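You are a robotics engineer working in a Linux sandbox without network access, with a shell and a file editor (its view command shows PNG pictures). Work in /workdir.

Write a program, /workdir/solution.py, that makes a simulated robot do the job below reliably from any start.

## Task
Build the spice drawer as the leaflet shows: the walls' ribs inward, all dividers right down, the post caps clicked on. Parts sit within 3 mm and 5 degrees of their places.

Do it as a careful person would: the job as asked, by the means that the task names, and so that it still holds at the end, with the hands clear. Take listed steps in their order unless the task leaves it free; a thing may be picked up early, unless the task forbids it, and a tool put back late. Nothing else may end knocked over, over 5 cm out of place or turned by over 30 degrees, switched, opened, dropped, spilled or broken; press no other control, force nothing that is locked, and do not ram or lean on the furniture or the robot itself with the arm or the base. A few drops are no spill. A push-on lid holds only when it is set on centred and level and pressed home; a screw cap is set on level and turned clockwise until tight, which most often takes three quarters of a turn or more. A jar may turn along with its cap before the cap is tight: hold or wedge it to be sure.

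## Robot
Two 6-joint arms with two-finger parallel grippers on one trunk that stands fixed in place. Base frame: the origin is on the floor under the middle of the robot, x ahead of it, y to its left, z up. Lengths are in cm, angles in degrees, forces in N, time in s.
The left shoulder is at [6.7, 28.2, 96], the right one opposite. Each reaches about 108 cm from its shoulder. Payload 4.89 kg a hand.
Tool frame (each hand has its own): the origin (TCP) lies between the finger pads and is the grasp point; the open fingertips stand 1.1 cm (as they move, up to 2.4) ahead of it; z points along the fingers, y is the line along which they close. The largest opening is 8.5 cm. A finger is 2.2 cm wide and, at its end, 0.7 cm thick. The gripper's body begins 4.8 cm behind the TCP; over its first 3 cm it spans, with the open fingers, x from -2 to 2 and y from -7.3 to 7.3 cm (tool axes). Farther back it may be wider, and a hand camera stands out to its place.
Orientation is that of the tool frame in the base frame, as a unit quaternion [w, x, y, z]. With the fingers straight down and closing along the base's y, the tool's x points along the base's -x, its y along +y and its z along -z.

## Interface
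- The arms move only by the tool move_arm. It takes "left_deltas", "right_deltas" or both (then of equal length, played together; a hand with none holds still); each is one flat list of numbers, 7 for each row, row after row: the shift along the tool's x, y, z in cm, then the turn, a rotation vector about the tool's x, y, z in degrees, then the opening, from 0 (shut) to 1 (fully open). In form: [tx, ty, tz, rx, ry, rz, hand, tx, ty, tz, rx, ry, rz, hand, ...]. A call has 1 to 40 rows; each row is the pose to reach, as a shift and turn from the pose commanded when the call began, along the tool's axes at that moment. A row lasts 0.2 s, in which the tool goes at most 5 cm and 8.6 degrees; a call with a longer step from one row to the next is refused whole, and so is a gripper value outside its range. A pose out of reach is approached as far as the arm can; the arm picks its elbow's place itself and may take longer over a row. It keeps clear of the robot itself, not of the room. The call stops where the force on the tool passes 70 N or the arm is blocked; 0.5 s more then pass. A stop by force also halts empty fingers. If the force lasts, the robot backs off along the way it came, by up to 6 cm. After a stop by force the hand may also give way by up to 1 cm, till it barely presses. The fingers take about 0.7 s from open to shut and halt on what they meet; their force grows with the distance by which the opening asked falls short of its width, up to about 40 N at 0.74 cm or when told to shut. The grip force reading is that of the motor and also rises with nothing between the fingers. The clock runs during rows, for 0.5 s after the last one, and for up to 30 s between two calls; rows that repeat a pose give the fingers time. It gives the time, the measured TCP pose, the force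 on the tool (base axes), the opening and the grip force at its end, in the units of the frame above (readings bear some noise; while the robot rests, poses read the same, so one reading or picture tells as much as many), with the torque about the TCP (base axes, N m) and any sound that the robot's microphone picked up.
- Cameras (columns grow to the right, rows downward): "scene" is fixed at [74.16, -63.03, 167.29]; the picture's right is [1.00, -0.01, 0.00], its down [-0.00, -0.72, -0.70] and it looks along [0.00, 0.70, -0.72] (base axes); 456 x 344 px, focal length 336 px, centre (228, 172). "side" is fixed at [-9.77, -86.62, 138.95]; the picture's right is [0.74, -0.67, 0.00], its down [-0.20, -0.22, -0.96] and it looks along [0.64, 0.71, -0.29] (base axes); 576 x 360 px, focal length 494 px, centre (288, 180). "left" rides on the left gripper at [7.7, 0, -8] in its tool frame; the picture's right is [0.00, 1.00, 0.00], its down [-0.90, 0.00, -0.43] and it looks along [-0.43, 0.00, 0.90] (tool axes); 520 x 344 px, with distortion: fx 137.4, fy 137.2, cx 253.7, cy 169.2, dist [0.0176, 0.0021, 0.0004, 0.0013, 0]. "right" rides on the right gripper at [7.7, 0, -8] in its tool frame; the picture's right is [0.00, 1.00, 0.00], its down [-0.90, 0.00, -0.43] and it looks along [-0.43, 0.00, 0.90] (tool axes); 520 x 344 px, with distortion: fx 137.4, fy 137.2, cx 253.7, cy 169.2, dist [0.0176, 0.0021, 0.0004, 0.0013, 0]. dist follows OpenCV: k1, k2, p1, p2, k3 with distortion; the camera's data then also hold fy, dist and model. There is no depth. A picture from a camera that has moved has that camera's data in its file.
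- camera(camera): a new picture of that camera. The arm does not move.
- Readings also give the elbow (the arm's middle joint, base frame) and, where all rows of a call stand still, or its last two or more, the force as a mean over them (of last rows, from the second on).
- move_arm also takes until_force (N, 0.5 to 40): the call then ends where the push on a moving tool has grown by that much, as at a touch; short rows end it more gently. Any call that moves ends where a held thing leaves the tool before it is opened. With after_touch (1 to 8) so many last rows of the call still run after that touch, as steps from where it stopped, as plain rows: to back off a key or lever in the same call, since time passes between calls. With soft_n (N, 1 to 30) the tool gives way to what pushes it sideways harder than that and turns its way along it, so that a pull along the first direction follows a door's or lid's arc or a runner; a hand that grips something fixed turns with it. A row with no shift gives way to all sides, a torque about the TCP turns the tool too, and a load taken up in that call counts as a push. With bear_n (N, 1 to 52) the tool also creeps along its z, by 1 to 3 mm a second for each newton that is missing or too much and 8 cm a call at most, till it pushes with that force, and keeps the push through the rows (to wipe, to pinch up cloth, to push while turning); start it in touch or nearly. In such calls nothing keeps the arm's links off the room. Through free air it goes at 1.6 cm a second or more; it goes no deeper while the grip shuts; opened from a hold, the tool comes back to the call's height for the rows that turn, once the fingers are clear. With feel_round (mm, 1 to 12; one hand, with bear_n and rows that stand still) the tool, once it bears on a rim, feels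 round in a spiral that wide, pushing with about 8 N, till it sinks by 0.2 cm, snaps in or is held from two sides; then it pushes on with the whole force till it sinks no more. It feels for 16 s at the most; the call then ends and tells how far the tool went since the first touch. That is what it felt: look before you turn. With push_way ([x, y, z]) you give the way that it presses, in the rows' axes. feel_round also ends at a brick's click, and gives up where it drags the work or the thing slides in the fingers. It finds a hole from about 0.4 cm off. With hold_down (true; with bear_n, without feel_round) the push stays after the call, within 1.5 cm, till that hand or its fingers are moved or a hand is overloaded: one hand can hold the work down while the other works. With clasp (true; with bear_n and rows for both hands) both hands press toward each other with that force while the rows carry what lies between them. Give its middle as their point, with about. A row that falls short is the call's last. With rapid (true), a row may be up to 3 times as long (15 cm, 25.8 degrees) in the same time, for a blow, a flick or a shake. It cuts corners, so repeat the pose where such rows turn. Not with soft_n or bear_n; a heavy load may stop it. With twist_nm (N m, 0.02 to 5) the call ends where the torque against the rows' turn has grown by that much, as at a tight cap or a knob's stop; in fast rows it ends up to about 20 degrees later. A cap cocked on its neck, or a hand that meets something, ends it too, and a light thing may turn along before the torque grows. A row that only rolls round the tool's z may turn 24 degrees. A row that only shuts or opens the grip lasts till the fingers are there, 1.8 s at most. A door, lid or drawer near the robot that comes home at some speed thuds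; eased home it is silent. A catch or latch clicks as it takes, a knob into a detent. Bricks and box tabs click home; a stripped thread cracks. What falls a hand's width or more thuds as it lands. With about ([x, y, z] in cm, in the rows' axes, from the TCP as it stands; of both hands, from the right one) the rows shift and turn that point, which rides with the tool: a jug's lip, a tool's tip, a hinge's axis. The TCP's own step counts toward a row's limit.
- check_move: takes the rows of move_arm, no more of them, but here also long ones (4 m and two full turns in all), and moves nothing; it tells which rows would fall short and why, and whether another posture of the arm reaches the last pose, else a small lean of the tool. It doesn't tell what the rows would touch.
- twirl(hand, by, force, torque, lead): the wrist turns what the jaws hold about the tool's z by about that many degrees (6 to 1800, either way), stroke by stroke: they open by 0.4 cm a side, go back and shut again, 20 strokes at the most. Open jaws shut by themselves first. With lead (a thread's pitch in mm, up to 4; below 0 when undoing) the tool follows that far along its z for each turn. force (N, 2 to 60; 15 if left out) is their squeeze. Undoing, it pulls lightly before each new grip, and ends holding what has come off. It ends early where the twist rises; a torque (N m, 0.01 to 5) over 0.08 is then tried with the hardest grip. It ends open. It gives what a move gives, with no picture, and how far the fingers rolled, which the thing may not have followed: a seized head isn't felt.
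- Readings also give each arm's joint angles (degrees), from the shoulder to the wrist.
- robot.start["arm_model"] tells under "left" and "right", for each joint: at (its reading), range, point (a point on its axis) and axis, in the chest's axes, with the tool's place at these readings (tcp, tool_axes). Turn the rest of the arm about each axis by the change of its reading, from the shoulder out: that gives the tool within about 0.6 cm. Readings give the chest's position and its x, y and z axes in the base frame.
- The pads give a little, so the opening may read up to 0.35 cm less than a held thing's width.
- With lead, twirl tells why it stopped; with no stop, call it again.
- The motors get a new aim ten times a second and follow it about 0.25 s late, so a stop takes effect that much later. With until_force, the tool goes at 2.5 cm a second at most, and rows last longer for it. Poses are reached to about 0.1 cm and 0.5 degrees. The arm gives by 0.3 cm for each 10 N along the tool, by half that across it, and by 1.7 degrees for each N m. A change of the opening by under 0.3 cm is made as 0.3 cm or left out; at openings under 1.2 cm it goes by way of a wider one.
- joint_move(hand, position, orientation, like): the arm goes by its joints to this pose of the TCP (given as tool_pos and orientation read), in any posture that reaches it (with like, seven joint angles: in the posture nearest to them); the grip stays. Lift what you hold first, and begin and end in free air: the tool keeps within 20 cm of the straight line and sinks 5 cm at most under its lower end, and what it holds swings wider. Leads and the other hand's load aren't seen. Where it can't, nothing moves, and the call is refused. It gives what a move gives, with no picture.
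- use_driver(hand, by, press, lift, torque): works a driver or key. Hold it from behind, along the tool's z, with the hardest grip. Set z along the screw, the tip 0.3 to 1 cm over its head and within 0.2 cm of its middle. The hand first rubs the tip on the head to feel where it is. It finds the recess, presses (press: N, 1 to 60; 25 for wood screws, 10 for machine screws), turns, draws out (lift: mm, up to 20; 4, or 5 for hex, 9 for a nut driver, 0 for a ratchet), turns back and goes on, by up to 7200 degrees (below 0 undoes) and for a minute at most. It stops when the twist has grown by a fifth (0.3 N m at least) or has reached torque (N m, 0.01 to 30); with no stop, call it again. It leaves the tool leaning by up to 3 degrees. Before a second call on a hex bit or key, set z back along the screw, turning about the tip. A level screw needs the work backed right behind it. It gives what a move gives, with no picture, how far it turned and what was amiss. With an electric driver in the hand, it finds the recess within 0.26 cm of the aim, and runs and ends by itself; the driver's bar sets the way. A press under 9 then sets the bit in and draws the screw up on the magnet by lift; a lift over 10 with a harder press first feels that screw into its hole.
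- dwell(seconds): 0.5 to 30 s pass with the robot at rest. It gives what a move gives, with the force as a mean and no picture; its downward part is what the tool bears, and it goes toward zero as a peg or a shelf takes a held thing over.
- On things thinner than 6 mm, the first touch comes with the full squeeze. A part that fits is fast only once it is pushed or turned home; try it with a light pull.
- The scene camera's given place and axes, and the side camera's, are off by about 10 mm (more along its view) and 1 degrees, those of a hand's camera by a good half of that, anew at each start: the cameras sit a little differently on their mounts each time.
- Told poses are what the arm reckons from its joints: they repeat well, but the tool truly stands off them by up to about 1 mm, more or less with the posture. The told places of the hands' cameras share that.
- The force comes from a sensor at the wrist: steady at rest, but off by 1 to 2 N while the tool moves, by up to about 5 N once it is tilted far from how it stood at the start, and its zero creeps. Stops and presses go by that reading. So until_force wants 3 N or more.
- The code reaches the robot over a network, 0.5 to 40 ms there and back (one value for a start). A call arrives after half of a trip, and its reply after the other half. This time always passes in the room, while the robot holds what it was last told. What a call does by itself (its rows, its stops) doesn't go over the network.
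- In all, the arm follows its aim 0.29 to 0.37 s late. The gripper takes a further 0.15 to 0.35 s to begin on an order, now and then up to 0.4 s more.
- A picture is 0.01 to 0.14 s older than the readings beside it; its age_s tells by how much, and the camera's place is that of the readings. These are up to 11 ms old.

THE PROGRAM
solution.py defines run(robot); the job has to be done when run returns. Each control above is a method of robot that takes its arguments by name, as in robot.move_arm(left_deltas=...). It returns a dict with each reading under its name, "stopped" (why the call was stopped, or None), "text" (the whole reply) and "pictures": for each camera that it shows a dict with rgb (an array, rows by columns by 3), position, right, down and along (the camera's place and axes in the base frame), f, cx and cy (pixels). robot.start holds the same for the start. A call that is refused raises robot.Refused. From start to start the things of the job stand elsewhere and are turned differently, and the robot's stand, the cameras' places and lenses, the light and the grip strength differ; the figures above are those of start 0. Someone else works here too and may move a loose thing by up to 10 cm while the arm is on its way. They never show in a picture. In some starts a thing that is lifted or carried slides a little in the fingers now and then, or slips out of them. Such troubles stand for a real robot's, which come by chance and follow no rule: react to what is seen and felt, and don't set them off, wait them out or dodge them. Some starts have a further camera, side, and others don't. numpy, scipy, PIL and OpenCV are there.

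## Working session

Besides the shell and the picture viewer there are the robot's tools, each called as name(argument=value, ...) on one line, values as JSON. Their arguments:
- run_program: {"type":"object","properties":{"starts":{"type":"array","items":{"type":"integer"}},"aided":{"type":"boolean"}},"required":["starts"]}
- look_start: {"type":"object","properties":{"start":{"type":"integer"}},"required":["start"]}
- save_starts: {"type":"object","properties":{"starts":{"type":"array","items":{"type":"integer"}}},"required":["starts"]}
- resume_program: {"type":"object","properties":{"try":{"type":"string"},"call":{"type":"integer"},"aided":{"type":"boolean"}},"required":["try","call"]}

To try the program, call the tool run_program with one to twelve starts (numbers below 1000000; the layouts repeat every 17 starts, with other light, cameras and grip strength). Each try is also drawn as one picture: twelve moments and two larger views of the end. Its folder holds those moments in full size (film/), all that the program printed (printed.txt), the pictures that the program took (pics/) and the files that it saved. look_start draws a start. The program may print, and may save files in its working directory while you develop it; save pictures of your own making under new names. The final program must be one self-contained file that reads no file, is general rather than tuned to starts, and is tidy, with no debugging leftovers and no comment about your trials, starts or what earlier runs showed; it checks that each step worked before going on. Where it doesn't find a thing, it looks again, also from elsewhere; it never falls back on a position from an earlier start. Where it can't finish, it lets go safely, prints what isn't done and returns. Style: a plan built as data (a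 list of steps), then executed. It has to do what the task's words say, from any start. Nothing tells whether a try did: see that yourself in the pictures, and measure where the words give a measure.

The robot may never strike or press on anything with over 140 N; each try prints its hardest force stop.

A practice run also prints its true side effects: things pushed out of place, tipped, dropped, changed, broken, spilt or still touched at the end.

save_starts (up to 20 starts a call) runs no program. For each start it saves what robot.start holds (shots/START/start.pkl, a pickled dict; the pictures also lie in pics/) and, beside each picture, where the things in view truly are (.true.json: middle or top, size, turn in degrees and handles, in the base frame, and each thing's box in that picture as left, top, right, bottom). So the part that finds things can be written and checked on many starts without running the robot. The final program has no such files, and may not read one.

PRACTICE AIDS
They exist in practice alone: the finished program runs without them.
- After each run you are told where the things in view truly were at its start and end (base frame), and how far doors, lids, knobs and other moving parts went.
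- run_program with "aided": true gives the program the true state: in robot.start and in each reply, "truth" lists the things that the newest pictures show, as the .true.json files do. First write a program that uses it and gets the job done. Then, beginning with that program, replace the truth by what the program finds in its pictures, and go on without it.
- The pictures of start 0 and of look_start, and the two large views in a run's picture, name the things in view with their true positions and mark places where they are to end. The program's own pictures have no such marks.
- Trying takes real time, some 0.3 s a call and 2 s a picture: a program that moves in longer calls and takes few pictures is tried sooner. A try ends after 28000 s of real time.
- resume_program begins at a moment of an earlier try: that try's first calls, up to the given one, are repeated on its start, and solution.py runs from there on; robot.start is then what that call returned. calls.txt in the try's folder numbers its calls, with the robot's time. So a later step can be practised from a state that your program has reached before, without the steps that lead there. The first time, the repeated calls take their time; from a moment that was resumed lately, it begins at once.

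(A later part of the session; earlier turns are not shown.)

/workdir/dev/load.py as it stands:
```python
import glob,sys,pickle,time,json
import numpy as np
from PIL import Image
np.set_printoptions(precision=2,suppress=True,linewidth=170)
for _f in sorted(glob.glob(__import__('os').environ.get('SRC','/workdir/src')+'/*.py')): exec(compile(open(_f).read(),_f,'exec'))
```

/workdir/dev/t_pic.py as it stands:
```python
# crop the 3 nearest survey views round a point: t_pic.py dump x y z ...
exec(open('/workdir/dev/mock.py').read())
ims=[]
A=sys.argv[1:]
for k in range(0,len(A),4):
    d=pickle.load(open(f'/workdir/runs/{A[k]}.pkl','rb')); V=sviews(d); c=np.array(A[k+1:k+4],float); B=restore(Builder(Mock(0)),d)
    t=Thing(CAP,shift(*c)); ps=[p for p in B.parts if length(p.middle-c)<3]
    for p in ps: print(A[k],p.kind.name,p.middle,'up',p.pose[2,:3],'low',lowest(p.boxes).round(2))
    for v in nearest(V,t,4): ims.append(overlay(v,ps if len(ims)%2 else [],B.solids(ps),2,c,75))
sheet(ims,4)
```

```bash
cd /workdir; cat src/40_vision.py
```

```text
# ------------------------------------------------------------------------------------ vision

def squares(v):
    """The six distinct products of a vector's components."""
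    return v[..., [0, 1, 2, 0, 0, 1]] * v[..., [0, 1, 2, 1, 2, 2]]


class View:
    """An undistorted picture of a hand camera, with the arms that stood in it."""

    def __init__(self, picture, arm, arms):
        u, _, v = np.linalg.svd(np.array([picture[k] for k in ("right", "down", "along")]))
        self.told = arm.bias @ frame(*(u @ v), np.array(picture["position"], float))
        self.mount, self.arms = arm.mount, arms
        self.lens = np.array([[picture["f"], 0, picture["cx"]],
                              [0, picture["fy"], picture["cy"]], [0, 0, 1]])
        rgb = np.asarray(picture["rgb"], np.float32)
        maps = cv2.initUndistortRectifyMap(self.lens, np.array(picture["dist"], float), None,
                                           self.lens, rgb.shape[1::-1], cv2.CV_32FC1)
        self.image = cv2.remap(rgb, *maps, cv2.INTER_CUBIC, borderMode=cv2.BORDER_REPLICATE)
        self.filled = cv2.erode(cv2.remap(np.ones_like(maps[0]), *maps, cv2.INTER_NEAREST),
                                np.ones((7, 7)), borderValue=0)
        steps = length(self.image[2:] - self.image[:-2]) / 2
        self.faint = 1.5 + 1.5 * np.percentile(steps, 30)

    @property
    def pose(self):
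        return self.told @ self.mount.pose

    def project(self, points):
        scaled = carry(np.linalg.inv(self.pose), points) @ self.lens.T
        return np.where(scaled[..., 2:] > 1, scaled[..., :2] / np.maximum(scaled[..., 2:], 1), -9)

    def rays(self, pixels):
        to_room = self.pose[:3, :3] @ np.linalg.inv(self.lens)
        return unit(vector(pixels[..., 0], pixels[..., 1], 1) @ to_room.T)

    def segments(self):
        """The long straight edges in the picture, each as the rays to its two ends."""
        grey = np.sqrt(255 * self.image.clip(0, 255).mean(-1)).astype(np.uint8)
        ends = cv2.createLineSegmentDetector().detect(grey)[0]
        ends = np.reshape([] if ends is None else ends, (-1, 2, 2))
        return self.rays(ends[length(ends[:, 0] - ends[:, 1]) > 20])

    @staticmethod
    def sample(image, pixels, how=cv2.INTER_LINEAR):
        return cv2.remap(image, pixels.astype(np.float32), None, how)

    def shows(self, points, directions, solids):
        """Which of these edge points are in sight."""
        if not len(points):
            return np.zeros(0, bool)
        eye = spot(self.pose)
        seen = ((self.sample(self.filled, self.project(points)[None])[0] > 0.5)
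                & (abs(dot(unit(points - eye), directions)) < 0.96))
        seen[seen] = ~screened(eye, points[seen], np.concatenate([self.arms, solids]))
        return seen

    def slant(self, points, directions):
        """Where edge points lie in the picture, which way the edge and its normal run there,
        and by how many pixels the edge moves for each cm."""
        pixels = self.project(points)
        rates = (self.project(points[:, None] + 0.01 * np.eye(3)) - pixels[:, None]) / 0.01
        along = unit((directions[:, :, None] * rates).sum(1))
        across = along[:, ::-1] * (-1, 1)
        return pixels, along, across, dot(rates, across[:, None])

    def match(self, points, directions, reach):
        """Seeks the picture's edge beside each edge point. Gives the offset in pixels, how sure
        the match is, and the rates of slant."""
        pixels, along, across, rates = self.slant(points, directions)
        steps = np.arange(-reach - 1, reach + 1.1, 0.5)
        line = pixels[:, None] + steps[:, None] * across[:, None]
        strips = [self.sample(self.image, line + k * along[:, None], cv2.INTER_CUBIC)
                  for k in (-1, 0, 1)]
        profile = sum(strips) / 3
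        slope = length(profile[:, 2:] - profile[:, :-2])
        skew = length(strips[2] - strips[0])[:, 2:-2] / 2
        left, middle, right = slope[:, :-2], slope[:, 1:-1], slope[:, 2:]
        sure = np.maximum(middle - 2 * skew - self.faint / 2, 0)
        sure = sure / (sure + self.faint * reach ** 2 / 2.25) * (middle >= left) * (middle > right)
        best = np.arange(len(points)), (sure * np.exp(-(steps[2:-2] / reach) ** 2)).argmax(1)
        bulge = np.minimum(left - 2 * middle + right, -1e-6)[best]
        offset = steps[2:-2][best[1]] + np.clip((left - right)[best] / bulge, -1, 1) / 4
        return offset, sure[best], rates

    def edge_tensors(self, blur, known):
        """For each pixel, a quadratic form that tells how well a direction in space runs along
        the picture's edge there. The edges of the arms and of known solids are left out."""
        smooth = cv2.GaussianBlur(self.image, (0, 0), 0.7)
        dy, dx = np.gradient(smooth, axis=(0, 1))
        slope = np.sqrt(dot(dx, dx) + dot(dy, dy))
        angle = np.arctan2(2 * dot(dx, dy), dot(dx, dx) - dot(dy, dy)) / 2
        pixels = np.dstack(np.indices(slope.shape)[::-1])
        across = np.dstack([np.cos(angle), np.sin(angle)])
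        crest = ((slope >= self.sample(slope, pixels + across))
                 & (slope >= self.sample(slope, pixels - across))
                 & (slope > self.faint) & (self.filled > 0))
        rays = self.rays(pixels[crest])
        normals = unit(np.cross(rays, self.rays(pixels[crest] + across[crest, ::-1] * (-1, 1))))
        eye = spot(self.pose)
        hits = eye + 99 * rays * first_hits(eye, eye + 99 * rays, swollen(known, 0.15))[:, None]
        weight = ((1 - self.faint / slope[crest]) * ~near_edges(hits, known, 0.2)
                  * ~screened(eye, eye + 22 * rays, swollen(self.arms, 0.3)))
        tensors = np.zeros((*slope.shape, 6), np.float32)
        tensors[crest] = weight[:, None] * (squares(np.cross(normals, rays)) - squares(normals))
        return cv2.GaussianBlur(tensors, (0, 0), blur) * 2.5 * blur


def leverage(pose, points, rates):
    """The pixels by which edges move for each cm and degree of a twist of the pose."""
    rates = rates @ pose[:3, :3]
    return np.hstack([rates, np.radians(np.cross(carry(np.linalg.inv(pose), points), rates))])


def sightings(pose, edges, view, solids, reach):
    points, directions = placed(edges, pose)
    seen = view.shows(points, directions, solids)
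    if not seen.any():
        return points[seen], np.zeros(0), np.zeros(0), points[seen]
    return points[seen], *view.match(points[seen], directions[seen], reach)


def refine(doubts, views, others, reaches=(3, 2, 1.5)):
    """Fits the poses of parts and camera mounts to the pictures' edges. Doubts gives, for each
    of them, how far it may be off along and about its own axes. Others may hide them."""
    things = list(doubts)
    parts = [thing for thing in things if thing.kind]
    first = np.array([thing.pose for thing in things])
    stiffness = np.concatenate([doubts[thing] for thing in things]) ** -2.0
    for reach in reaches:
        solids = np.concatenate([others, *(part.boxes for part in parts)])
        found = []
        for view in views:
            for part in parts:
                points, offset, sure, rates = sightings(part.pose, part.kind.edges, view,
                                                        solids, reach)
                levers = np.zeros((len(points), len(things), 6))
                levers[:, things.index(part)] = leverage(part.pose, points, rates)
                if view.mount in doubts:
                    levers[:, things.index(view.mount)] = -leverage(view.pose, points, rates)
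                found.append((levers.reshape(-1, 6 * len(things)), offset, sure))
        levers, offset, sure = (np.concatenate(column) for column in zip(*found))
        moved = to_twist(between(first, np.array([thing.pose for thing in things]))).ravel()
        step = np.zeros(len(moved))
        for softness in (0.6, 0.4, 0.3, 0.25, 0.2):
            weight = 2 * sure / (1 + ((offset - levers @ step) / (softness * reach)) ** 2)
            step = np.linalg.solve(levers.T * weight @ levers + np.diag(stiffness),
                                   levers.T * weight @ offset - stiffness * moved)
        for thing, twist in zip(things, step.reshape(-1, 6)):
            thing.pose = thing.pose @ from_twist(twist)


def evidence(part, edges, views, others):
    """How many of the part's edge points the pictures confirm, and how many they show."""
    solids = np.concatenate([others, part.boxes])
    found = [sightings(part.pose, edges, view, solids, 1.5) for view in views]
    return (sum(sure @ np.exp(-(offset / 0.9) ** 2) for _, offset, sure, _ in found),
            sum(len(points) for points, *_ in found))


def agreement(part, edges, views, others):
    confirmed, shown = evidence(part, edges, views, others)
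    return confirmed / (shown + 10) / part.kind.contrast


def quality(part, views, others):
    """The confirmed share of a part's edges, or of a plate's outline where that is clearer."""
    return max(agreement(part, edges, views, others)
               for edges in (part.kind.edges, part.kind.outline)[:1 + part.kind.plate])


def novelty(part, views, others):
    """The share of a part's outline that the pictures confirm and no other solid explains. It
    takes edges that face two ways, as any long line would confirm one of them."""
    solids, sums = np.concatenate([others, part.boxes]), np.zeros((2, 2))
    for view in views:
        points, offset, sure, rates = sightings(part.pose, part.kind.outline, view, solids, 1.5)
        own = ~near_edges(points, others, 0.7)
        new, counted = own * sure * np.exp(-(offset / 0.9) ** 2), own | (not part.kind.plate)
        for row, weights in zip(sums, (new, counted)):
            row += weights.sum(), 2 * np.linalg.eigvalsh(unit(rates).T * weights @ unit(rates))[1]
    share, crosswise = sums[0] / (sums[1] + 25)
    return np.cbrt(share ** 2 * crosswise) / part.kind.contrast


def settle(part, doubt, views, others, tries, moves=np.eye(4)):
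    """Fits a part from first guesses around each of the moves and keeps the best fit. Returns
    its quality."""
    scatter = np.random.default_rng(0).uniform(-1, 1, (tries, 6)) * doubt
    scatter *= np.linspace(0, 1.5, tries)[:, None] ** 0.5
    fits = [Thing(part.kind, pose) for pose in chain(part.pose, moves, from_twist(scatter))]
    for fit in fits:
        refine({fit: doubt}, views, others, (5, 3, 2, 1.5))
    counts = np.array([evidence(fit, part.kind.edges, views, others) for fit in fits])
    part.pose = fits[np.argmax(counts @ (1, -0.25))].pose
    refine({part: doubt}, views, others, (1.5, 1.5))
    return quality(part, views, others)


def reconsider(part, doubt, views, others, tries, moves):
    """Fits a part where it is thought to be, unless it fits clearly better after one of the
    moves. Returns the quality of the fit."""
    rival = Thing(part.kind, part.pose)
    mark = settle(part, doubt, views, others, tries)
    better = settle(rival, doubt, views, others, 1, moves)
    if better > 1.15 * mark:
        part.pose, mark = rival.pose, better
    return mark


def right_colour(kind, poses, views, others=NOTHING):
    """For each pose, whether the colour seen there suits the kind: wood, or else grey, which is
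    dark but for the posts."""
    crown = shift(x=np.linspace(-0.3, 0.3, 5) * kind.length, z=kind.height - 0.2)
    points = spot(poses[:, None] @ (shift(z=np.arange(2, 7)) if kind is POST else crown))
    shown, suited = 0, 0
    for view in views if len(poses) else ():
        red, _, blue = np.moveaxis(view.sample(view.image, view.project(points)), -1, 0)
        seen = view.shows(points.reshape(-1, 3), 0 * UP, others).reshape(red.shape)
        wood = red - blue > 0.12 * (red + blue + 20)
        suits = wood if kind.wooden else ~wood & ((red + blue < 300) | (kind is POST))
        shown, suited = shown + seen.sum(1), suited + (seen & suits).sum(1)
    return np.broadcast_to(suited > (0.15 if kind is POST else 0.4) * shown, len(poses))


def upturned(cap, views, others):
    """Whether the dark hole shows on the face of a cap that is taken for its top."""
    vote = 0
    for view in views:
        facing = unit(spot(view.pose) - cap.middle) @ cap.pose[:3, 2]
        hole, ring = (carry(cap.pose, rim(radius, 1.22 * (facing > 0), 12)[:, :3])
                      for radius in (0.15, 0.85))
        if abs(facing) > 0.45 and view.shows(hole, 0 * UP, others).all():
            inner, outer = view.sample(view.image, view.project(np.array([hole, ring]))).mean(-1)
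            vote += facing * (0.72 - inner.mean() / max(np.median(outer), 1))
    return vote > 0


class EdgeField:
    """The edges of several pictures, cast back into the space over a patch of the worktop."""

    def __init__(self, views, low, high, pitch=0.25, blur=1.0, known=NOTHING):
        self.views, self.pitch = views, pitch
        self.tensors = [view.edge_tensors(blur, known) for view in views]
        self.xs, self.ys = (np.arange(a, b, pitch) for a, b in zip(low, high))
        self.layers = {}

    def layer(self, level):
        if level not in self.layers:
            grid = vector(self.xs[:, None], self.ys, WORKTOP + level * self.pitch)
            self.layers[level] = sum(view.sample(tensors, view.project(grid))
                                     for view, tensors in zip(self.views, self.tensors))
        return self.layers[level]

    def response(self, kind, attitude):
        """How well the pictures bear out a part in this attitude at each spot of the patch."""
        part = Thing(kind, attitude)
        points, directions = placed(kind.outline, attitude)
        eyes = part.middle + spot(turn(z=np.arange(6) * 60) @ shift(12, 0, 22))
        shown = np.mean([~screened(eye, points, part.boxes) for eye in eyes], 0) ** 2
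        cells = np.round((points - WORKTOP * UP) / self.pitch).astype(int)
        forms = (squares(directions) * (1, 1, 1, 2, 2, 2)).astype(np.float32)
        margin, size = abs(cells[:, :2]).max(), (len(self.xs), len(self.ys))
        total, fields = np.zeros(np.add(size, 2 * margin), np.float32), {}
        for (i, j, level), form, share in zip(cells, forms, shown):
            if share > 0.2:
                key = (level, *form.round(2))
                if key not in fields:
                    fields[key] = self.layer(level) @ form
                total[margin - i:margin - i + size[0], margin - j:margin - j + size[1]] += (
                    np.float32(share) * fields[key])
        return total[margin:-margin, margin:-margin] / shown[shown > 0.2].sum()

    def candidates(self, kind, attitudes, count, spacing=1.0):
        """The likeliest poses of a part, best first."""
        best = np.full((len(self.xs), len(self.ys)), -9, np.float32)
        choice = np.zeros(best.shape, int)
        for k, attitude in enumerate(attitudes):
            response = self.response(kind, attitude)
            choice[response > best] = k
            best = np.maximum(best, response)
        window = np.ones((2 * round(spacing / self.pitch) + 1,) * 2)
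        i, j = np.nonzero(best >= cv2.dilate(best, window))
        order = np.argsort(-best[i, j])[:count]
        i, j = i[order], j[order]
        return shift(self.xs[i], self.ys[j]) @ attitudes[choice[i, j]]

    def support(self, points, directions):
        """For rows of edge points, how well the pictures bear each row out."""
        forms, total = squares(directions) * (1, 1, 1, 2, 2, 2), 0
        for view, tensors in zip(self.views, self.tensors):
            total += np.maximum(dot(view.sample(tensors, view.project(points)), forms), 0).mean(-1)
        return total

    def lines(self, count):
        """The straight edges in space that most views agree on, best first, each as a pose at
        its middle with x along it."""
        segments = [view.segments() for view in self.views]
        eyes = np.repeat([spot(view.pose) for view in self.views], list(map(len, segments)), 0)
        rays = np.concatenate(segments)
        normals = unit(np.cross(rays[:, 0], rays[:, 1]))
        depth = dot(normals, eyes - eyes[:, None])[..., None] / (
            np.einsum("jk,iek->ije", normals, rays) + 1e-9)
        ends = eyes[:, None, None] + depth[..., None] * rays[:, None]
        low, high = (self.xs[0], self.ys[0], WORKTOP - 1), (self.xs[-1], self.ys[-1], WORKTOP + 20)
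        good = ((ends > low) & (ends < high) & (depth[..., None] > 5)).all((2, 3))
        i, j = np.nonzero(np.triu(good & good.T & (abs(normals @ normals.T) < 0.97)))
        ends = np.concatenate([ends[i, j], ends[j, i]], 1)
        along = unit(np.cross(normals[i], normals[j]))
        places = dot(ends, along[:, None])
        spans = np.ptp(places, axis=1)
        overlap = abs(places[:, 0] - places[:, 1]) + abs(places[:, 2] - places[:, 3]) - spans
        keep = (overlap > 4) & (spans < 40)
        middles, along, spans = ends[keep].mean(1), along[keep], spans[keep]
        votes = []
        for view, own in zip(self.views, segments):
            toward = middles - spot(view.pose)
            planes = unit(np.cross(toward, along))
            agree = (abs(planes @ own[:, 0].T) < 0.008) & (abs(planes @ own[:, 1].T) < 0.008)
            cone = np.cos(np.arctan(0.6 * spans / length(toward)))
            near = unit(toward) @ unit(own.sum(1)).T > cone[:, None]
            votes.append(sparse.csr_array(agree & near))
        votes, found = sparse.hstack(votes, "csr"), []
        weights = length(rays[:, 0] - rays[:, 1]) ** 0.5
        for _ in range(min(count, len(spans))):
            k = np.argmax(votes @ weights)
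            weights[votes[[k]].indices] = 0
            across = unit(np.cross(UP, along[k]))
            found.append(frame(along[k], across, np.cross(along[k], across), middles[k]))
        return np.reshape(found, (-1, 4, 4))

    def plates(self, kind, lines):
        """The likeliest poses of a plate that has one of the lines for a long edge."""
        def best(poses):
            axes = poses[:, :3, :3].swapaxes(1, 2)
            points = kind.outline[:, :3] @ axes + spot(poses)[:, None]
            return poses[self.support(points, kind.outline[:, 3:] @ axes).argmax()]

        rolls = chain(turn(x=np.arange(0, 360, 3)), shift(y=[-kind.width / 2, kind.width / 2]))
        slides = shift(x=np.arange(-12, 12.1, 0.3))
        poses = np.reshape([best(best(line @ rolls) @ slides) for line in lines], (-1, 4, 4))
        return poses @ kind.flips[1 * (poses[:, 2, 2] < 0)]
```

```bash
cd /workdir; export OMP_NUM_THREADS=1 OPENBLAS_NUM_THREADS=1; cat dev/mock.py | head -60; grep "stock \[" runs/029_start149/log.txt | head -1; python dev/t_pic.py 029_start149/s0046 63.8 -11.5 95.9 029_start149/s0046 64.5 -22 95.5 029_start149/s0046 94.4 14 91.5
```

```text
exec(open('/workdir/dev/load.py').read()); exec(open('/workdir/dev/surv.py').read())
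import traceback
_src=open('/workdir/dev/t_mock.py').read()
exec(_src[_src.index('class Mock'):_src.index('for arg in')])
def sviews(d):
    V=[]
    for s in d['views']:
        v=View.__new__(View); v.__dict__.update(s); v.mount=Thing(None,s['mount']); v.image=s['image'].astype(np.float32); v.filled=s['filled'].astype(np.float32); V.append(v)
    return V
def restore(B,d,after=True):
    B.layout=d['layout']; B.base=Thing(BASE,d['base1' if after else 'base']); B.built=[(KINDS[k],n) for k,n in d['built']]; B.base.kind=B.shape()
    B.fixed=B.layout@np.concatenate([FURNITURE,STANDS]); B.parts=[Thing(KINDS[k],p) for k,p in d['parts1' if after else 'parts']]
    return B
def mock_from(f,seed=0):
    d=pickle.load(open(f,'rb')); B=MB(Mock(0)); B.random=np.random.default_rng(seed); B.notes=[]; B.counts={}; B.rt=0
    restore(B,d)
    for a in B.arms: B.park(a); B.shoot(a)
    return B,d
NAMES={'post':'corner post','cap':'post cap'}
def centre(kind,pose): return spot(pose@{POST:shift(z=3.35),LONG_WALL:shift(0,.35,3.5),SHORT_WALL:shift(0,.35,3.5)}.get(kind,shift(z=kind.height/2)))
def loose_truth(d,kinds):
    """true things that are neither built nor known before the survey"""
    out=[]
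    for t in d['truth'] or []:
        for k in kinds:
            if t['name']==NAMES.get(k.name,k.name):
                c=np.array(t['centre'])
                known=[centre(k,d['base1']@HOMES[k][n]) for kk,n in d['built'] if kk==k.name]+[centre(k,p) for kk,p in d['parts'] if kk==k.name]
                if not known or length(np.array(known)-c).min()>1: out.append((k,c,t))
    return out
[  66.8 c46]   stock ['post', 'post', 'short wall', 'short wall', 'cap', 'cap'] [('post', [-9.3, 23.3, -0.2, -1.0, 89.7, -2.3]), ('post', [-13.5, 31.0, -0.1, 0.1, 0.1, -0.5]), ('cap', [-0.2, 41.6, -1.6, 0.0, 0.0, 0.1]), ('cap', [17.1, 1.0, -1.6, -0.0, 0.0, 0.1]), ('long divider', [7.2, 25.0, -1.2, -0.0, 0.1, -0.5]), ('long divider', [7.0, 28.7, -1.1, 0.8, -0.0, -0.1]), ('long wall', [7.0, 32.3, -1.0, 0.1, 0.2, -0.1]), ('long divider', [7.0, 21.5, -1.1, -0.0, 0.1, 0.4]), ('long wall', [7.0, 35.9, -1.1, -0.2, 0.2, -0.0]), ('cross divider', [7.0, -32.3, -1.0, -0.4, -0.0, -0.1]), ('cross divider', [7.0, -28.6, -1.0, 0.5, 0.1, -0.0]), ('cross divider', [7.0, -25.1, -1.0, 0.2, 0.1, 0.1]), ('cross divider', [7.0, -21.5, -1.0, -0.0, 0.1, 0.0])]
029_start149/s0046 cap [94.48 13.97 91.6 ] up [-0. -0.  1.] low 91.0
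```

View /workdir/runs/029_start149/film.png

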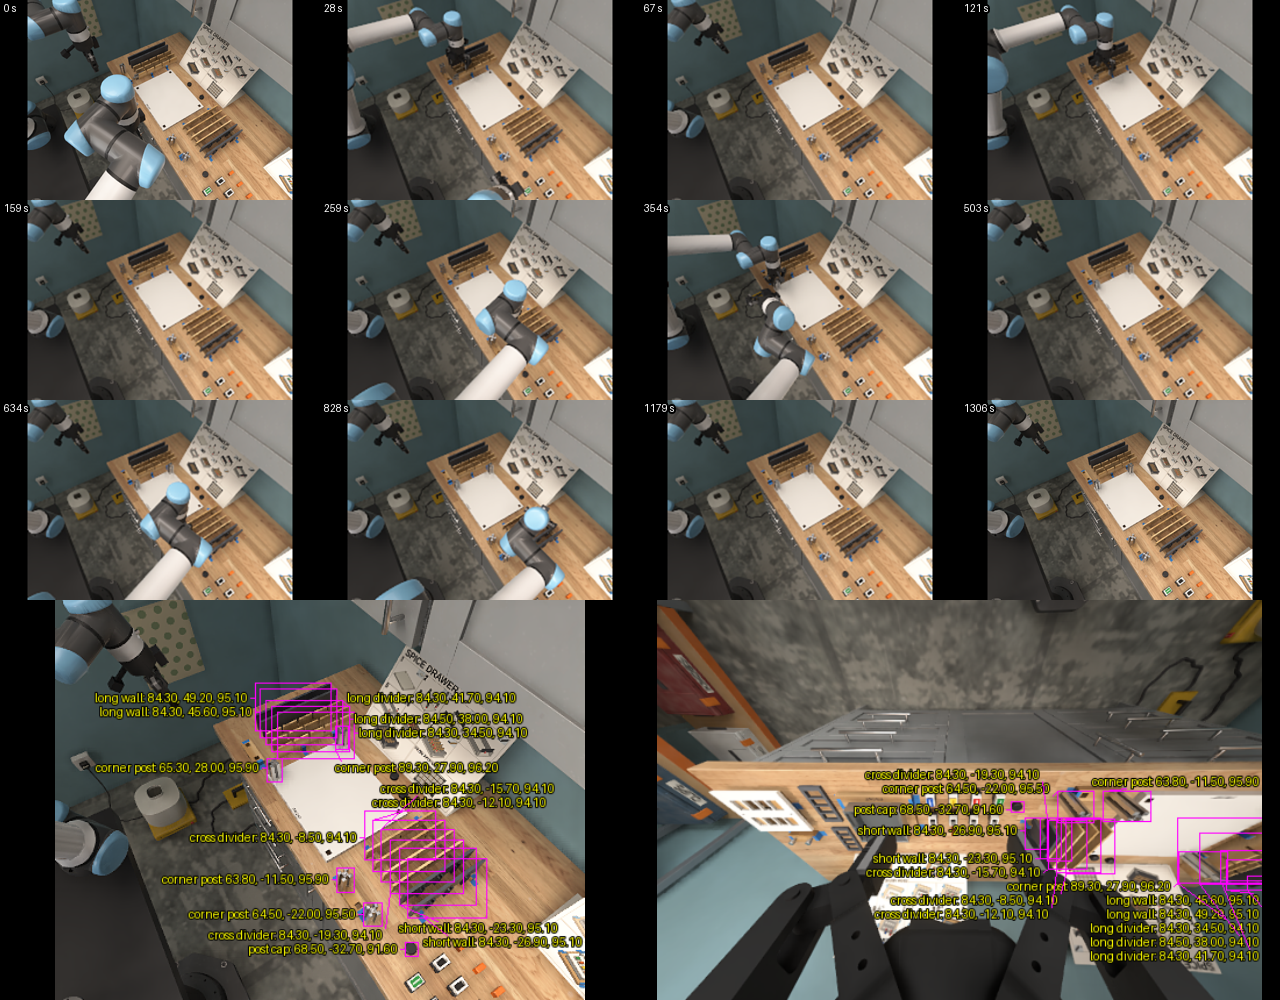

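View /workdir/v/a.png

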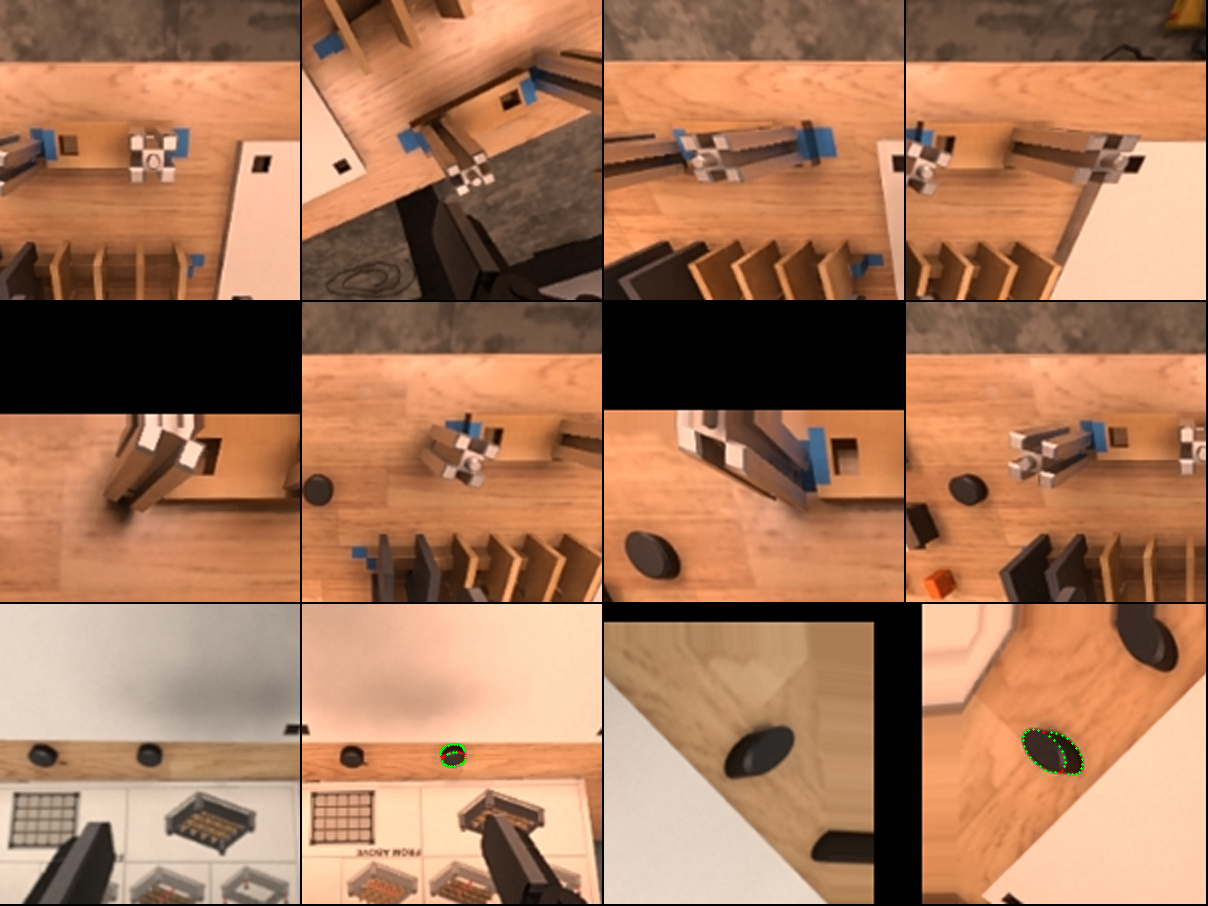

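```bash
cd /workdir; export OMP_NUM_THREADS=1 OPENBLAS_NUM_THREADS=1; cat src/30_arm.py | sed -n 1,80p; cat dev/x_log.py | head -80; ls runs | wc -l; ls runs/*/s004*.pkl | wc -l
```

```text
# --------------------------------------------------------------------------------------- arms
# A posture is (azimuth, shoulder, elbow, pitch, lean, roll) in radians.

UPPER_ARM, FOREARM, WRIST_SIDE, WRIST_OUT, HAND = 42.5, 39.2, 13.3, 10.0, 24.2
WIDEST = 8.5
STIFFNESS = 20
UP = vector(z=1)
DOWN = turn(y=180)
CAMERA = shift(7.7, 0, -8) @ turn(y=-25.43) @ turn(z=90)


def fingertip(gap):
    """How far the fingertips stand ahead of the TCP."""
    return np.sqrt(5.75 ** 2 - (gap / 2 - 0.55) ** 2) - 3.3


def hand_boxes(gap):
    """The hand in tool axes; the first four boxes are the fingers."""
    tip, half = fingertip(gap), gap / 2
    halves = np.array([box(1.1, (half, half + 0.85), (tip - 1, tip)),
                       box(1.1, (half, half + 1.3), (tip - 3.8, tip - 1)),
                       box(1.6, (half, half + 3), (tip - 5.8, tip - 3.7)),
                       box(2, (0, 4.4 + 0.68 * half), (-6.5, min(tip - 5.8, -3.8)))])
    return np.array([*(side @ one for one in halves for side in turn(z=[0, 180])),
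                     box(2, 6.4 + 0.21 * half, (-10, -6.3)),
                     box(4, 4, (-31, -7.8)),
                     box((3, 10.5), 2.4, (-12.8, -7.2)),
                     box((-5.7, -3), 2.6, (-12.8, -7.8))])


def effort(poses):
    """The rows at full speed from the first pose to each later one."""
    steps = to_twist(between(poses[:-1], poses[1:]))
    rows = np.maximum(length(steps[:, :3]) / 4.5, length(steps[:, 3:]) / 7.8)
    return np.r_[0, np.cumsum(rows + 1e-9)]


def eased(poses, pace):
    """Shares of the way along the poses, one a row, that start and end gently."""
    rows = effort(poses) / pace
    count = np.arange(1, np.ceil(rows[-1] + 2) + 1)
    speed = np.minimum(np.minimum(count, count[::-1]) / 3, 1)
    return np.interp(np.cumsum(speed) / speed.sum() * rows[-1], rows,
                     np.linspace(0, 1, len(poses)))


class Arm:
    def __init__(self, robot, name):
        self.robot, self.name = robot, name
        self.side = 1 if name == "left" else -1
        self.shoulder = vector(6, 42 * self.side, 96)
        self.reply, self.bias = robot.start, np.eye(4)
        self.aim = self.pose
        self.opening = min(self.gap, WIDEST)
        self.mount = Thing(None, np.eye(4))
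        self.held = self.hold = self.view = None
        self.clicks = 0

    @property
    def pose(self):
        w, x, y, z = self.reply[f"{self.name}_orientation"]
        axes = Rotation.from_quat([x, y, z, w]).as_matrix()
        return self.bias @ frame(*axes.T, np.array(self.reply[f"{self.name}_tool_pos"], float))

    @property
    def gap(self):
        return float(self.reply[f"{self.name}_finger_gap"])

    @property
    def pitch(self):
        """By how much a load on one end of the held part turns it off its aim."""
        return to_twist(between(self.aim @ self.hold, self.pose @ self.hold))[4]

    def posture(self, poses):
        """The postures for tool poses, and whether each is within reach and range."""
        x, y, z = (poses[..., :3, k] for k in range(3))
        wrist = spot(poses) - HAND * z - self.shoulder
        radius = np.maximum(length(wrist[..., :2]), WRIST_SIDE)
        azimuth = (np.arctan2(wrist[..., 1], wrist[..., 0])
                   + self.side * np.arcsin(WRIST_SIDE / radius))
import sys, time, pickle, functools, traceback
np.set_printoptions(precision=2, suppress=True, linewidth=200)
_T0 = time.time(); _S = {'clock': 0, 'n': 0, 'depth': 0, 'pics': 0, 'truth': None, 'B': None}
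_LOG = open('log.txt', 'w')
def _log(*a):
    print(f"[{_S['clock']:6.1f} c{_S['n']}]" + ' ' * _S['depth'], *a, flush=True, file=_LOG)
    if a[0] in ('!!', 'STOP', 'END real') and _S.setdefault('said', 0) < 0 or a[0] == 'END real': _S['said'] += 1; print(f"c{_S['n']}", *[str(x)[:110] for x in a])
def _move(r, k): return r.move_arm(**k)
class _Spy:
    def __init__(s, r): s.r, s.start, s.Refused = r, r.start, r.Refused
    def move_arm(s, **k):
        _S['n'] += 1; o = _move(s.r, k); _S['clock'] = o['clock']
        h = [l for l in o['text'].split('\n') if 'heard' in l]
        if h: _log('SOUND', h)
        if o['stopped'] and 'as much as was asked' not in o['stopped']: _log('STOP', o['stopped'], [o[a + '_tool_pos'] for a in ('left', 'right') if a + '_deltas' in k])
        return o
    def camera(s, **k):
        _S['n'] += 1; o = s.r.camera(**k); _S['pics'] += 1; _S['truth'] = o.get('truth'); return o
def _f(x):
    if isinstance(x, Arm): return x.name
    if isinstance(x, Thing): return f"{x.kind.name}@{spot(x.pose)}"
    if isinstance(x, Kind): return x.name
    if isinstance(x, np.ndarray) and x.shape == (4, 4): return str(spot(x))
    if isinstance(x, (list, tuple)): return '[' + ','.join(map(_f, x)) + ']' if len(x) < 5 else f'<{len(x)}>'
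    if isinstance(x, View): return 'v'
    if isinstance(x, Grasps): return 'G'
    if isinstance(x, np.ndarray) and x.ndim > 1: return 'A'
    if isinstance(x, float): return f'{x:.2f}'
    return str(x)
def _wrap(cls, name, after=None):
    fn = getattr(cls, name)
    @functools.wraps(fn)
    def w(self, *a, **k):
        _log(name, *map(_f, a)); _S['depth'] += 1
        try:
            o = fn(self, *a, **k)
            if after: after(self, o, *a)
            return o
        except Trouble as e:
            if not getattr(e, 'said', 0): e.said = 1; _log('!!', type(e).__name__, e)
            raise
        except Exception as e:
            if not getattr(e, 'said', 0): e.said = 1; _log('!! BUG', traceback.format_exc()); print('BUG', repr(e))
            raise
        finally: _S['depth'] -= 1
    setattr(cls, name, w)
def _tilt(T): return f"{np.degrees(np.arccos(-T[2,2])):.0f}"
def _after_scheme(s, o, part, place):
    if not o[1]: return _log('-> no grasp')
    G = o[1]; T = G.tools[o[2]] @ shift(z=fingertip(G.width))
    _log('->', o[0].name, 'set', RESCUES[part.kind].index(G), f'x{T[0,3]:.1f} z{T[2,3]:.1f} t{np.degrees(np.arctan2(-T[0,2],-T[2,2])):.0f}', 'rest', _f(o[3]))
_measure = Handler.measure
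def _vd(views): return [dict(told=v.told, mount=v.mount.pose, arms=v.arms, lens=v.lens, image=v.image.clip(0, 255).round().astype(np.uint8), filled=v.filled.astype(np.uint8), faint=v.faint) for v in views]
def _meas(s, part, doubt, views, *a):
    p0, b0 = part.pose, s.base.pose
    dump = dict(views=_vd(views),
                kind=part.kind.name, pose=p0, base=b0, built=[(k.name, n) for k, n in s.built], others=s.solids([part, s.base]), doubt=doubt, truth=_S['truth'])
    try: return _measure(s, part, doubt, views, *a)
    finally:
        dump.update(pose1=part.pose, base1=s.base.pose); pickle.dump(dump, open(f"m{_S['n']:04d}.pkl", 'wb'))
        _log('measure', len(views), 'part', to_twist(between(p0, part.pose)), 'base', to_twist(between(b0, s.base.pose))[[0, 1, 5]],
             f'q {quality(part, views, s.solids([part])):.2f} {quality(s.base, views, s.solids([s.base])):.2f}', 'rel', to_twist(between(s.base.pose, part.pose))[:3])
Handler.measure = _meas
_locate = Handler.locate
def _loc(s, part, views):
    p0 = part.pose
    try: _locate(s, part, views)
    finally: _log('locate', to_twist(between(p0, part.pose)), f'q {quality(part, views, s.solids([part])):.2f}', np.array(evidence(part, part.kind.outline, views[-1:], s.solids([part]))))
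Handler.locate = _loc
_grip = Arm.grip
def _gr(s, o):
    _grip(s, o)
    if o == 0: _log('gap', s.gap, s.reply[s.name + '_finger_force'], 'F', s.reply[s.name + '_wrist_force'])
Arm.grip = _gr
_press = Arm.press
def _pr(s, f):
    z = s.pose[2, 3]; o = _press(s, f); _log('press', f, f'sank {z - o[2, 3]:.2f}'); return o
Arm.press = _pr
_wipe = Arm.wipe
def _wi(s, way, f):
103
62
```

```bash
cd /workdir; cat src/20_kit.py; grep -n "\.image\|right_colour" src/*.py
```

```text
# --------------------------------------------------------------------------------------- kit
# A part's z points up as it is built in, and the fingers close along its y. Its origin is the
# middle of the face that it rests on; the base's origin is the middle of its top.

def creases(solids, cuts):
    """Points on the edges of the solids less the cuts, each with the edge's direction."""
    found = []
    for one in [*solids, *cuts]:
        for k in range(3):
            along, u, v = np.roll(one[:3, :3].T, -k, 0)
            count = round(4 * length(along) ** 0.5)
            line = spot(one) + np.outer((2 * np.arange(count) + 1) / count - 1, along)
            corners = [(i, j) for i in (-1, 1) for j in (-1, 1)]
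            points = np.concatenate([line + i * u + j * v for i, j in corners])
            around = [points + 0.02 * (i * unit(u) + j * unit(v)) for i, j in corners]
            filled = sum(inside(p, solids) & ~inside(p, cuts) for p in around)
            found += [[*p, *unit(along)] for p in points[filled % 2 == 1]]
    return np.array(found)


def rim(radius, height, count):
    hoop = turn(z=np.arange(count) * 360 / count) @ shift(x=radius, z=height)
    return np.hstack([spot(hoop), hoop[:, :3, 1]])


def placed(edges, pose):
    return carry(pose, edges[:, :3]), edges[:, 3:] @ pose[:3, :3].T


class Kind:
    """The shape of a part. Spins leave it as it is; flips leave it nearly so. Contrast tells how
    well its edges show in pictures."""

    def __init__(self, name, solids, cuts=(), spins=2, edges=None, wooden=False, contrast=1):
        self.name, self.wooden, self.contrast = name, wooden, contrast
        self.solids = np.array(solids)
        self.length, self.width, self.height = 2 * np.diag(self.solids[0])[:3]
        self.top = (self.solids[:, 2, 3] + self.solids[:, 2, 2]).max()
        self.edges = creases(self.solids, cuts) if edges is None else edges
        self.plate = self.width < 1
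        self.outline = creases(self.solids[:1], ()) if self.plate else self.edges
        self.spins = turn(z=np.arange(spins) * 360 / spins)
        self.flips = chain(turn(z=[0, 180] if spins == 1 else 0),
                           [np.eye(4), shift(z=self.height) @ turn(y=180)])

    def joined(self, other, pose):
        """This shape with another one set on it."""
        edges = np.vstack([self.edges, np.hstack(placed(other.edges, pose))])
        return Kind(self.name, [*self.solids, *(pose @ other.solids)], edges=edges)


def wall(name, span, slots):
    ribs = [box((x + s * 0.35, x + s * 0.75), (0.4, 1.1), (0, 5)) for x in slots for s in (-1, 1)]
    return Kind(name, [box(span / 2, 0.4, (0, 7)), *ribs], spins=1)


def divider(name, span, slots, heights):
    cuts = [box((x - 0.35, x + 0.35), 0.3, heights) for x in slots]
    return Kind(name, [box(span / 2, 0.3, (0, 5))], cuts, wooden=True)


CORNERS = [(12, 15), (12, -15), (-12, 15), (-12, -15)]
ROWS = (0, 5.8, -5.8)
COLUMNS = (2.92, -2.92, 8.76, -8.76)
QUARTERS = turn(z=np.arange(4) * 90)

BASE = Kind("base", [box(13.8, 16.8, (-1.6, 0))],
            [shift(x, y) @ box(0.675, 0.675, (-1.6, 0)) for x, y in CORNERS])
BASE.edges = BASE.edges[BASE.edges[:, 2] > -0.01]
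POST = Kind("post",
            [box(1.4, 1.4, (0, 7)), box(0.625, 0.625, (-1.2, 0)), box(0.37, 0.37, (7, 7.9))],
            QUARTERS @ box((0.6, 1.4), 0.45, (0, 7)), spins=4, contrast=0.8)
CAP = Kind("cap", turn(z=np.arange(4) * 45) @ box(1.25, 0.52, (0, 1.2)), spins=24,
           edges=np.vstack([rim(1.36, 0.06, 24), rim(1.33, 1.15, 24)]))
CAP.length, CAP.width, CAP.top = 2.8, 2.8, 1.3
LONG_WALL = wall("long wall", 28.6, COLUMNS)
SHORT_WALL = wall("short wall", 22.6, ROWS)
LONG_DIVIDER = divider("long divider", 29.0, COLUMNS, (2.5, 5))
CROSS_DIVIDER = divider("cross divider", 23.0, ROWS, (0, 2.5))
WALLS = (LONG_WALL, SHORT_WALL)
DIVIDERS = (LONG_DIVIDER, CROSS_DIVIDER)

# The places of the parts on the base; a wall's ribs are on its +y side.
HOMES = {
    POST: [shift(x, y) for x, y in CORNERS],
    LONG_WALL: [shift(x=-12) @ turn(z=-90), shift(x=12) @ turn(z=90)],
    SHORT_WALL: [shift(y=15) @ turn(z=180), shift(y=-15)],
    CAP: [shift(x, y, 7) for x, y in CORNERS],
    LONG_DIVIDER: [shift(x=x) @ turn(z=90) for x in ROWS],
    CROSS_DIVIDER: [shift(y=y) for y in COLUMNS],
}

# The work place, measured from the base as it is laid out.
WORKTOP = 91.0
FURNITURE = np.array([
    box((-20.3, 43), (-200, 46.5), (-90, -1.6)),         # counter
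    box((43, 60), 200, (-90, 150)),                      # wall
    box((10, 43), (-200, 50), (49.5, 130)),              # wall cabinet
    box((5.5, 10), (-200, 50), (52.5, 130)),             # its handles
    box((-20, 43), (-200, -50), (-1.6, 4)),              # the neighbouring kit
    box((21, 43), (-200, -45), (-1.6, 25)),              # its leaflet
    shift(22.6, 0, -1.6) @ turn(y=31.3) @ box((-0.1, 6), 22, (0, 31.5)),    # the leaflet
])
STANDS = np.array([
    box((-15.2, -11.5), (22.5, 33), (-1.6, 0)),          # post holders
    box((-15.2, -11.5), (-33, -22.5), (-1.6, 0)),
    box((0.3, 2.1), (19.6, 38), (-1.6, 0.6)),            # the rails of the racks
    box((11.9, 13.7), (19.6, 38), (-1.6, 0.6)),
    box((-2.6, -0.8), (-41.6, -19.6), (-1.6, 0.6)),
    box((14.8, 16.6), (-41.6, -19.6), (-1.6, 0.6)),
])


class Thing:
    """Something whose pose is found from pictures: a part, or a camera on its mount."""

    def __init__(self, kind, pose):
        self.kind, self.pose = kind, pose

    @property
    def boxes(self):
        return self.pose @ self.kind.solids

    @property
    def middle(self):
        return spot(self.pose @ shift(z=self.kind.height / 2))
src/40_vision.py:20:        self.image = cv2.remap(rgb, *maps, cv2.INTER_CUBIC, borderMode=cv2.BORDER_REPLICATE)
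src/40_vision.py:23:        steps = length(self.image[2:] - self.image[:-2]) / 2
src/40_vision.py:40:        grey = np.sqrt(255 * self.image.clip(0, 255).mean(-1)).astype(np.uint8)
src/40_vision.py:74:        strips = [self.sample(self.image, line + k * along[:, None], cv2.INTER_CUBIC)
src/40_vision.py:90:        smooth = cv2.GaussianBlur(self.image, (0, 0), 0.7)
src/40_vision.py:212:def right_colour(kind, poses, views, others=NOTHING):
src/40_vision.py:219:        red, _, blue = np.moveaxis(view.sample(view.image, view.project(points)), -1, 0)
src/40_vision.py:235:            inner, outer = view.sample(view.image, view.project(np.array([hole, ring]))).mean(-1)
src/60_looking.py:227:        return [(kind, poses[right_colour(kind, poses, field.views)]) for kind, poses in families]
src/60_looking.py:247:        if mark < bar or not right_colour(part.kind, part.pose[None], views, others)[0]:
```

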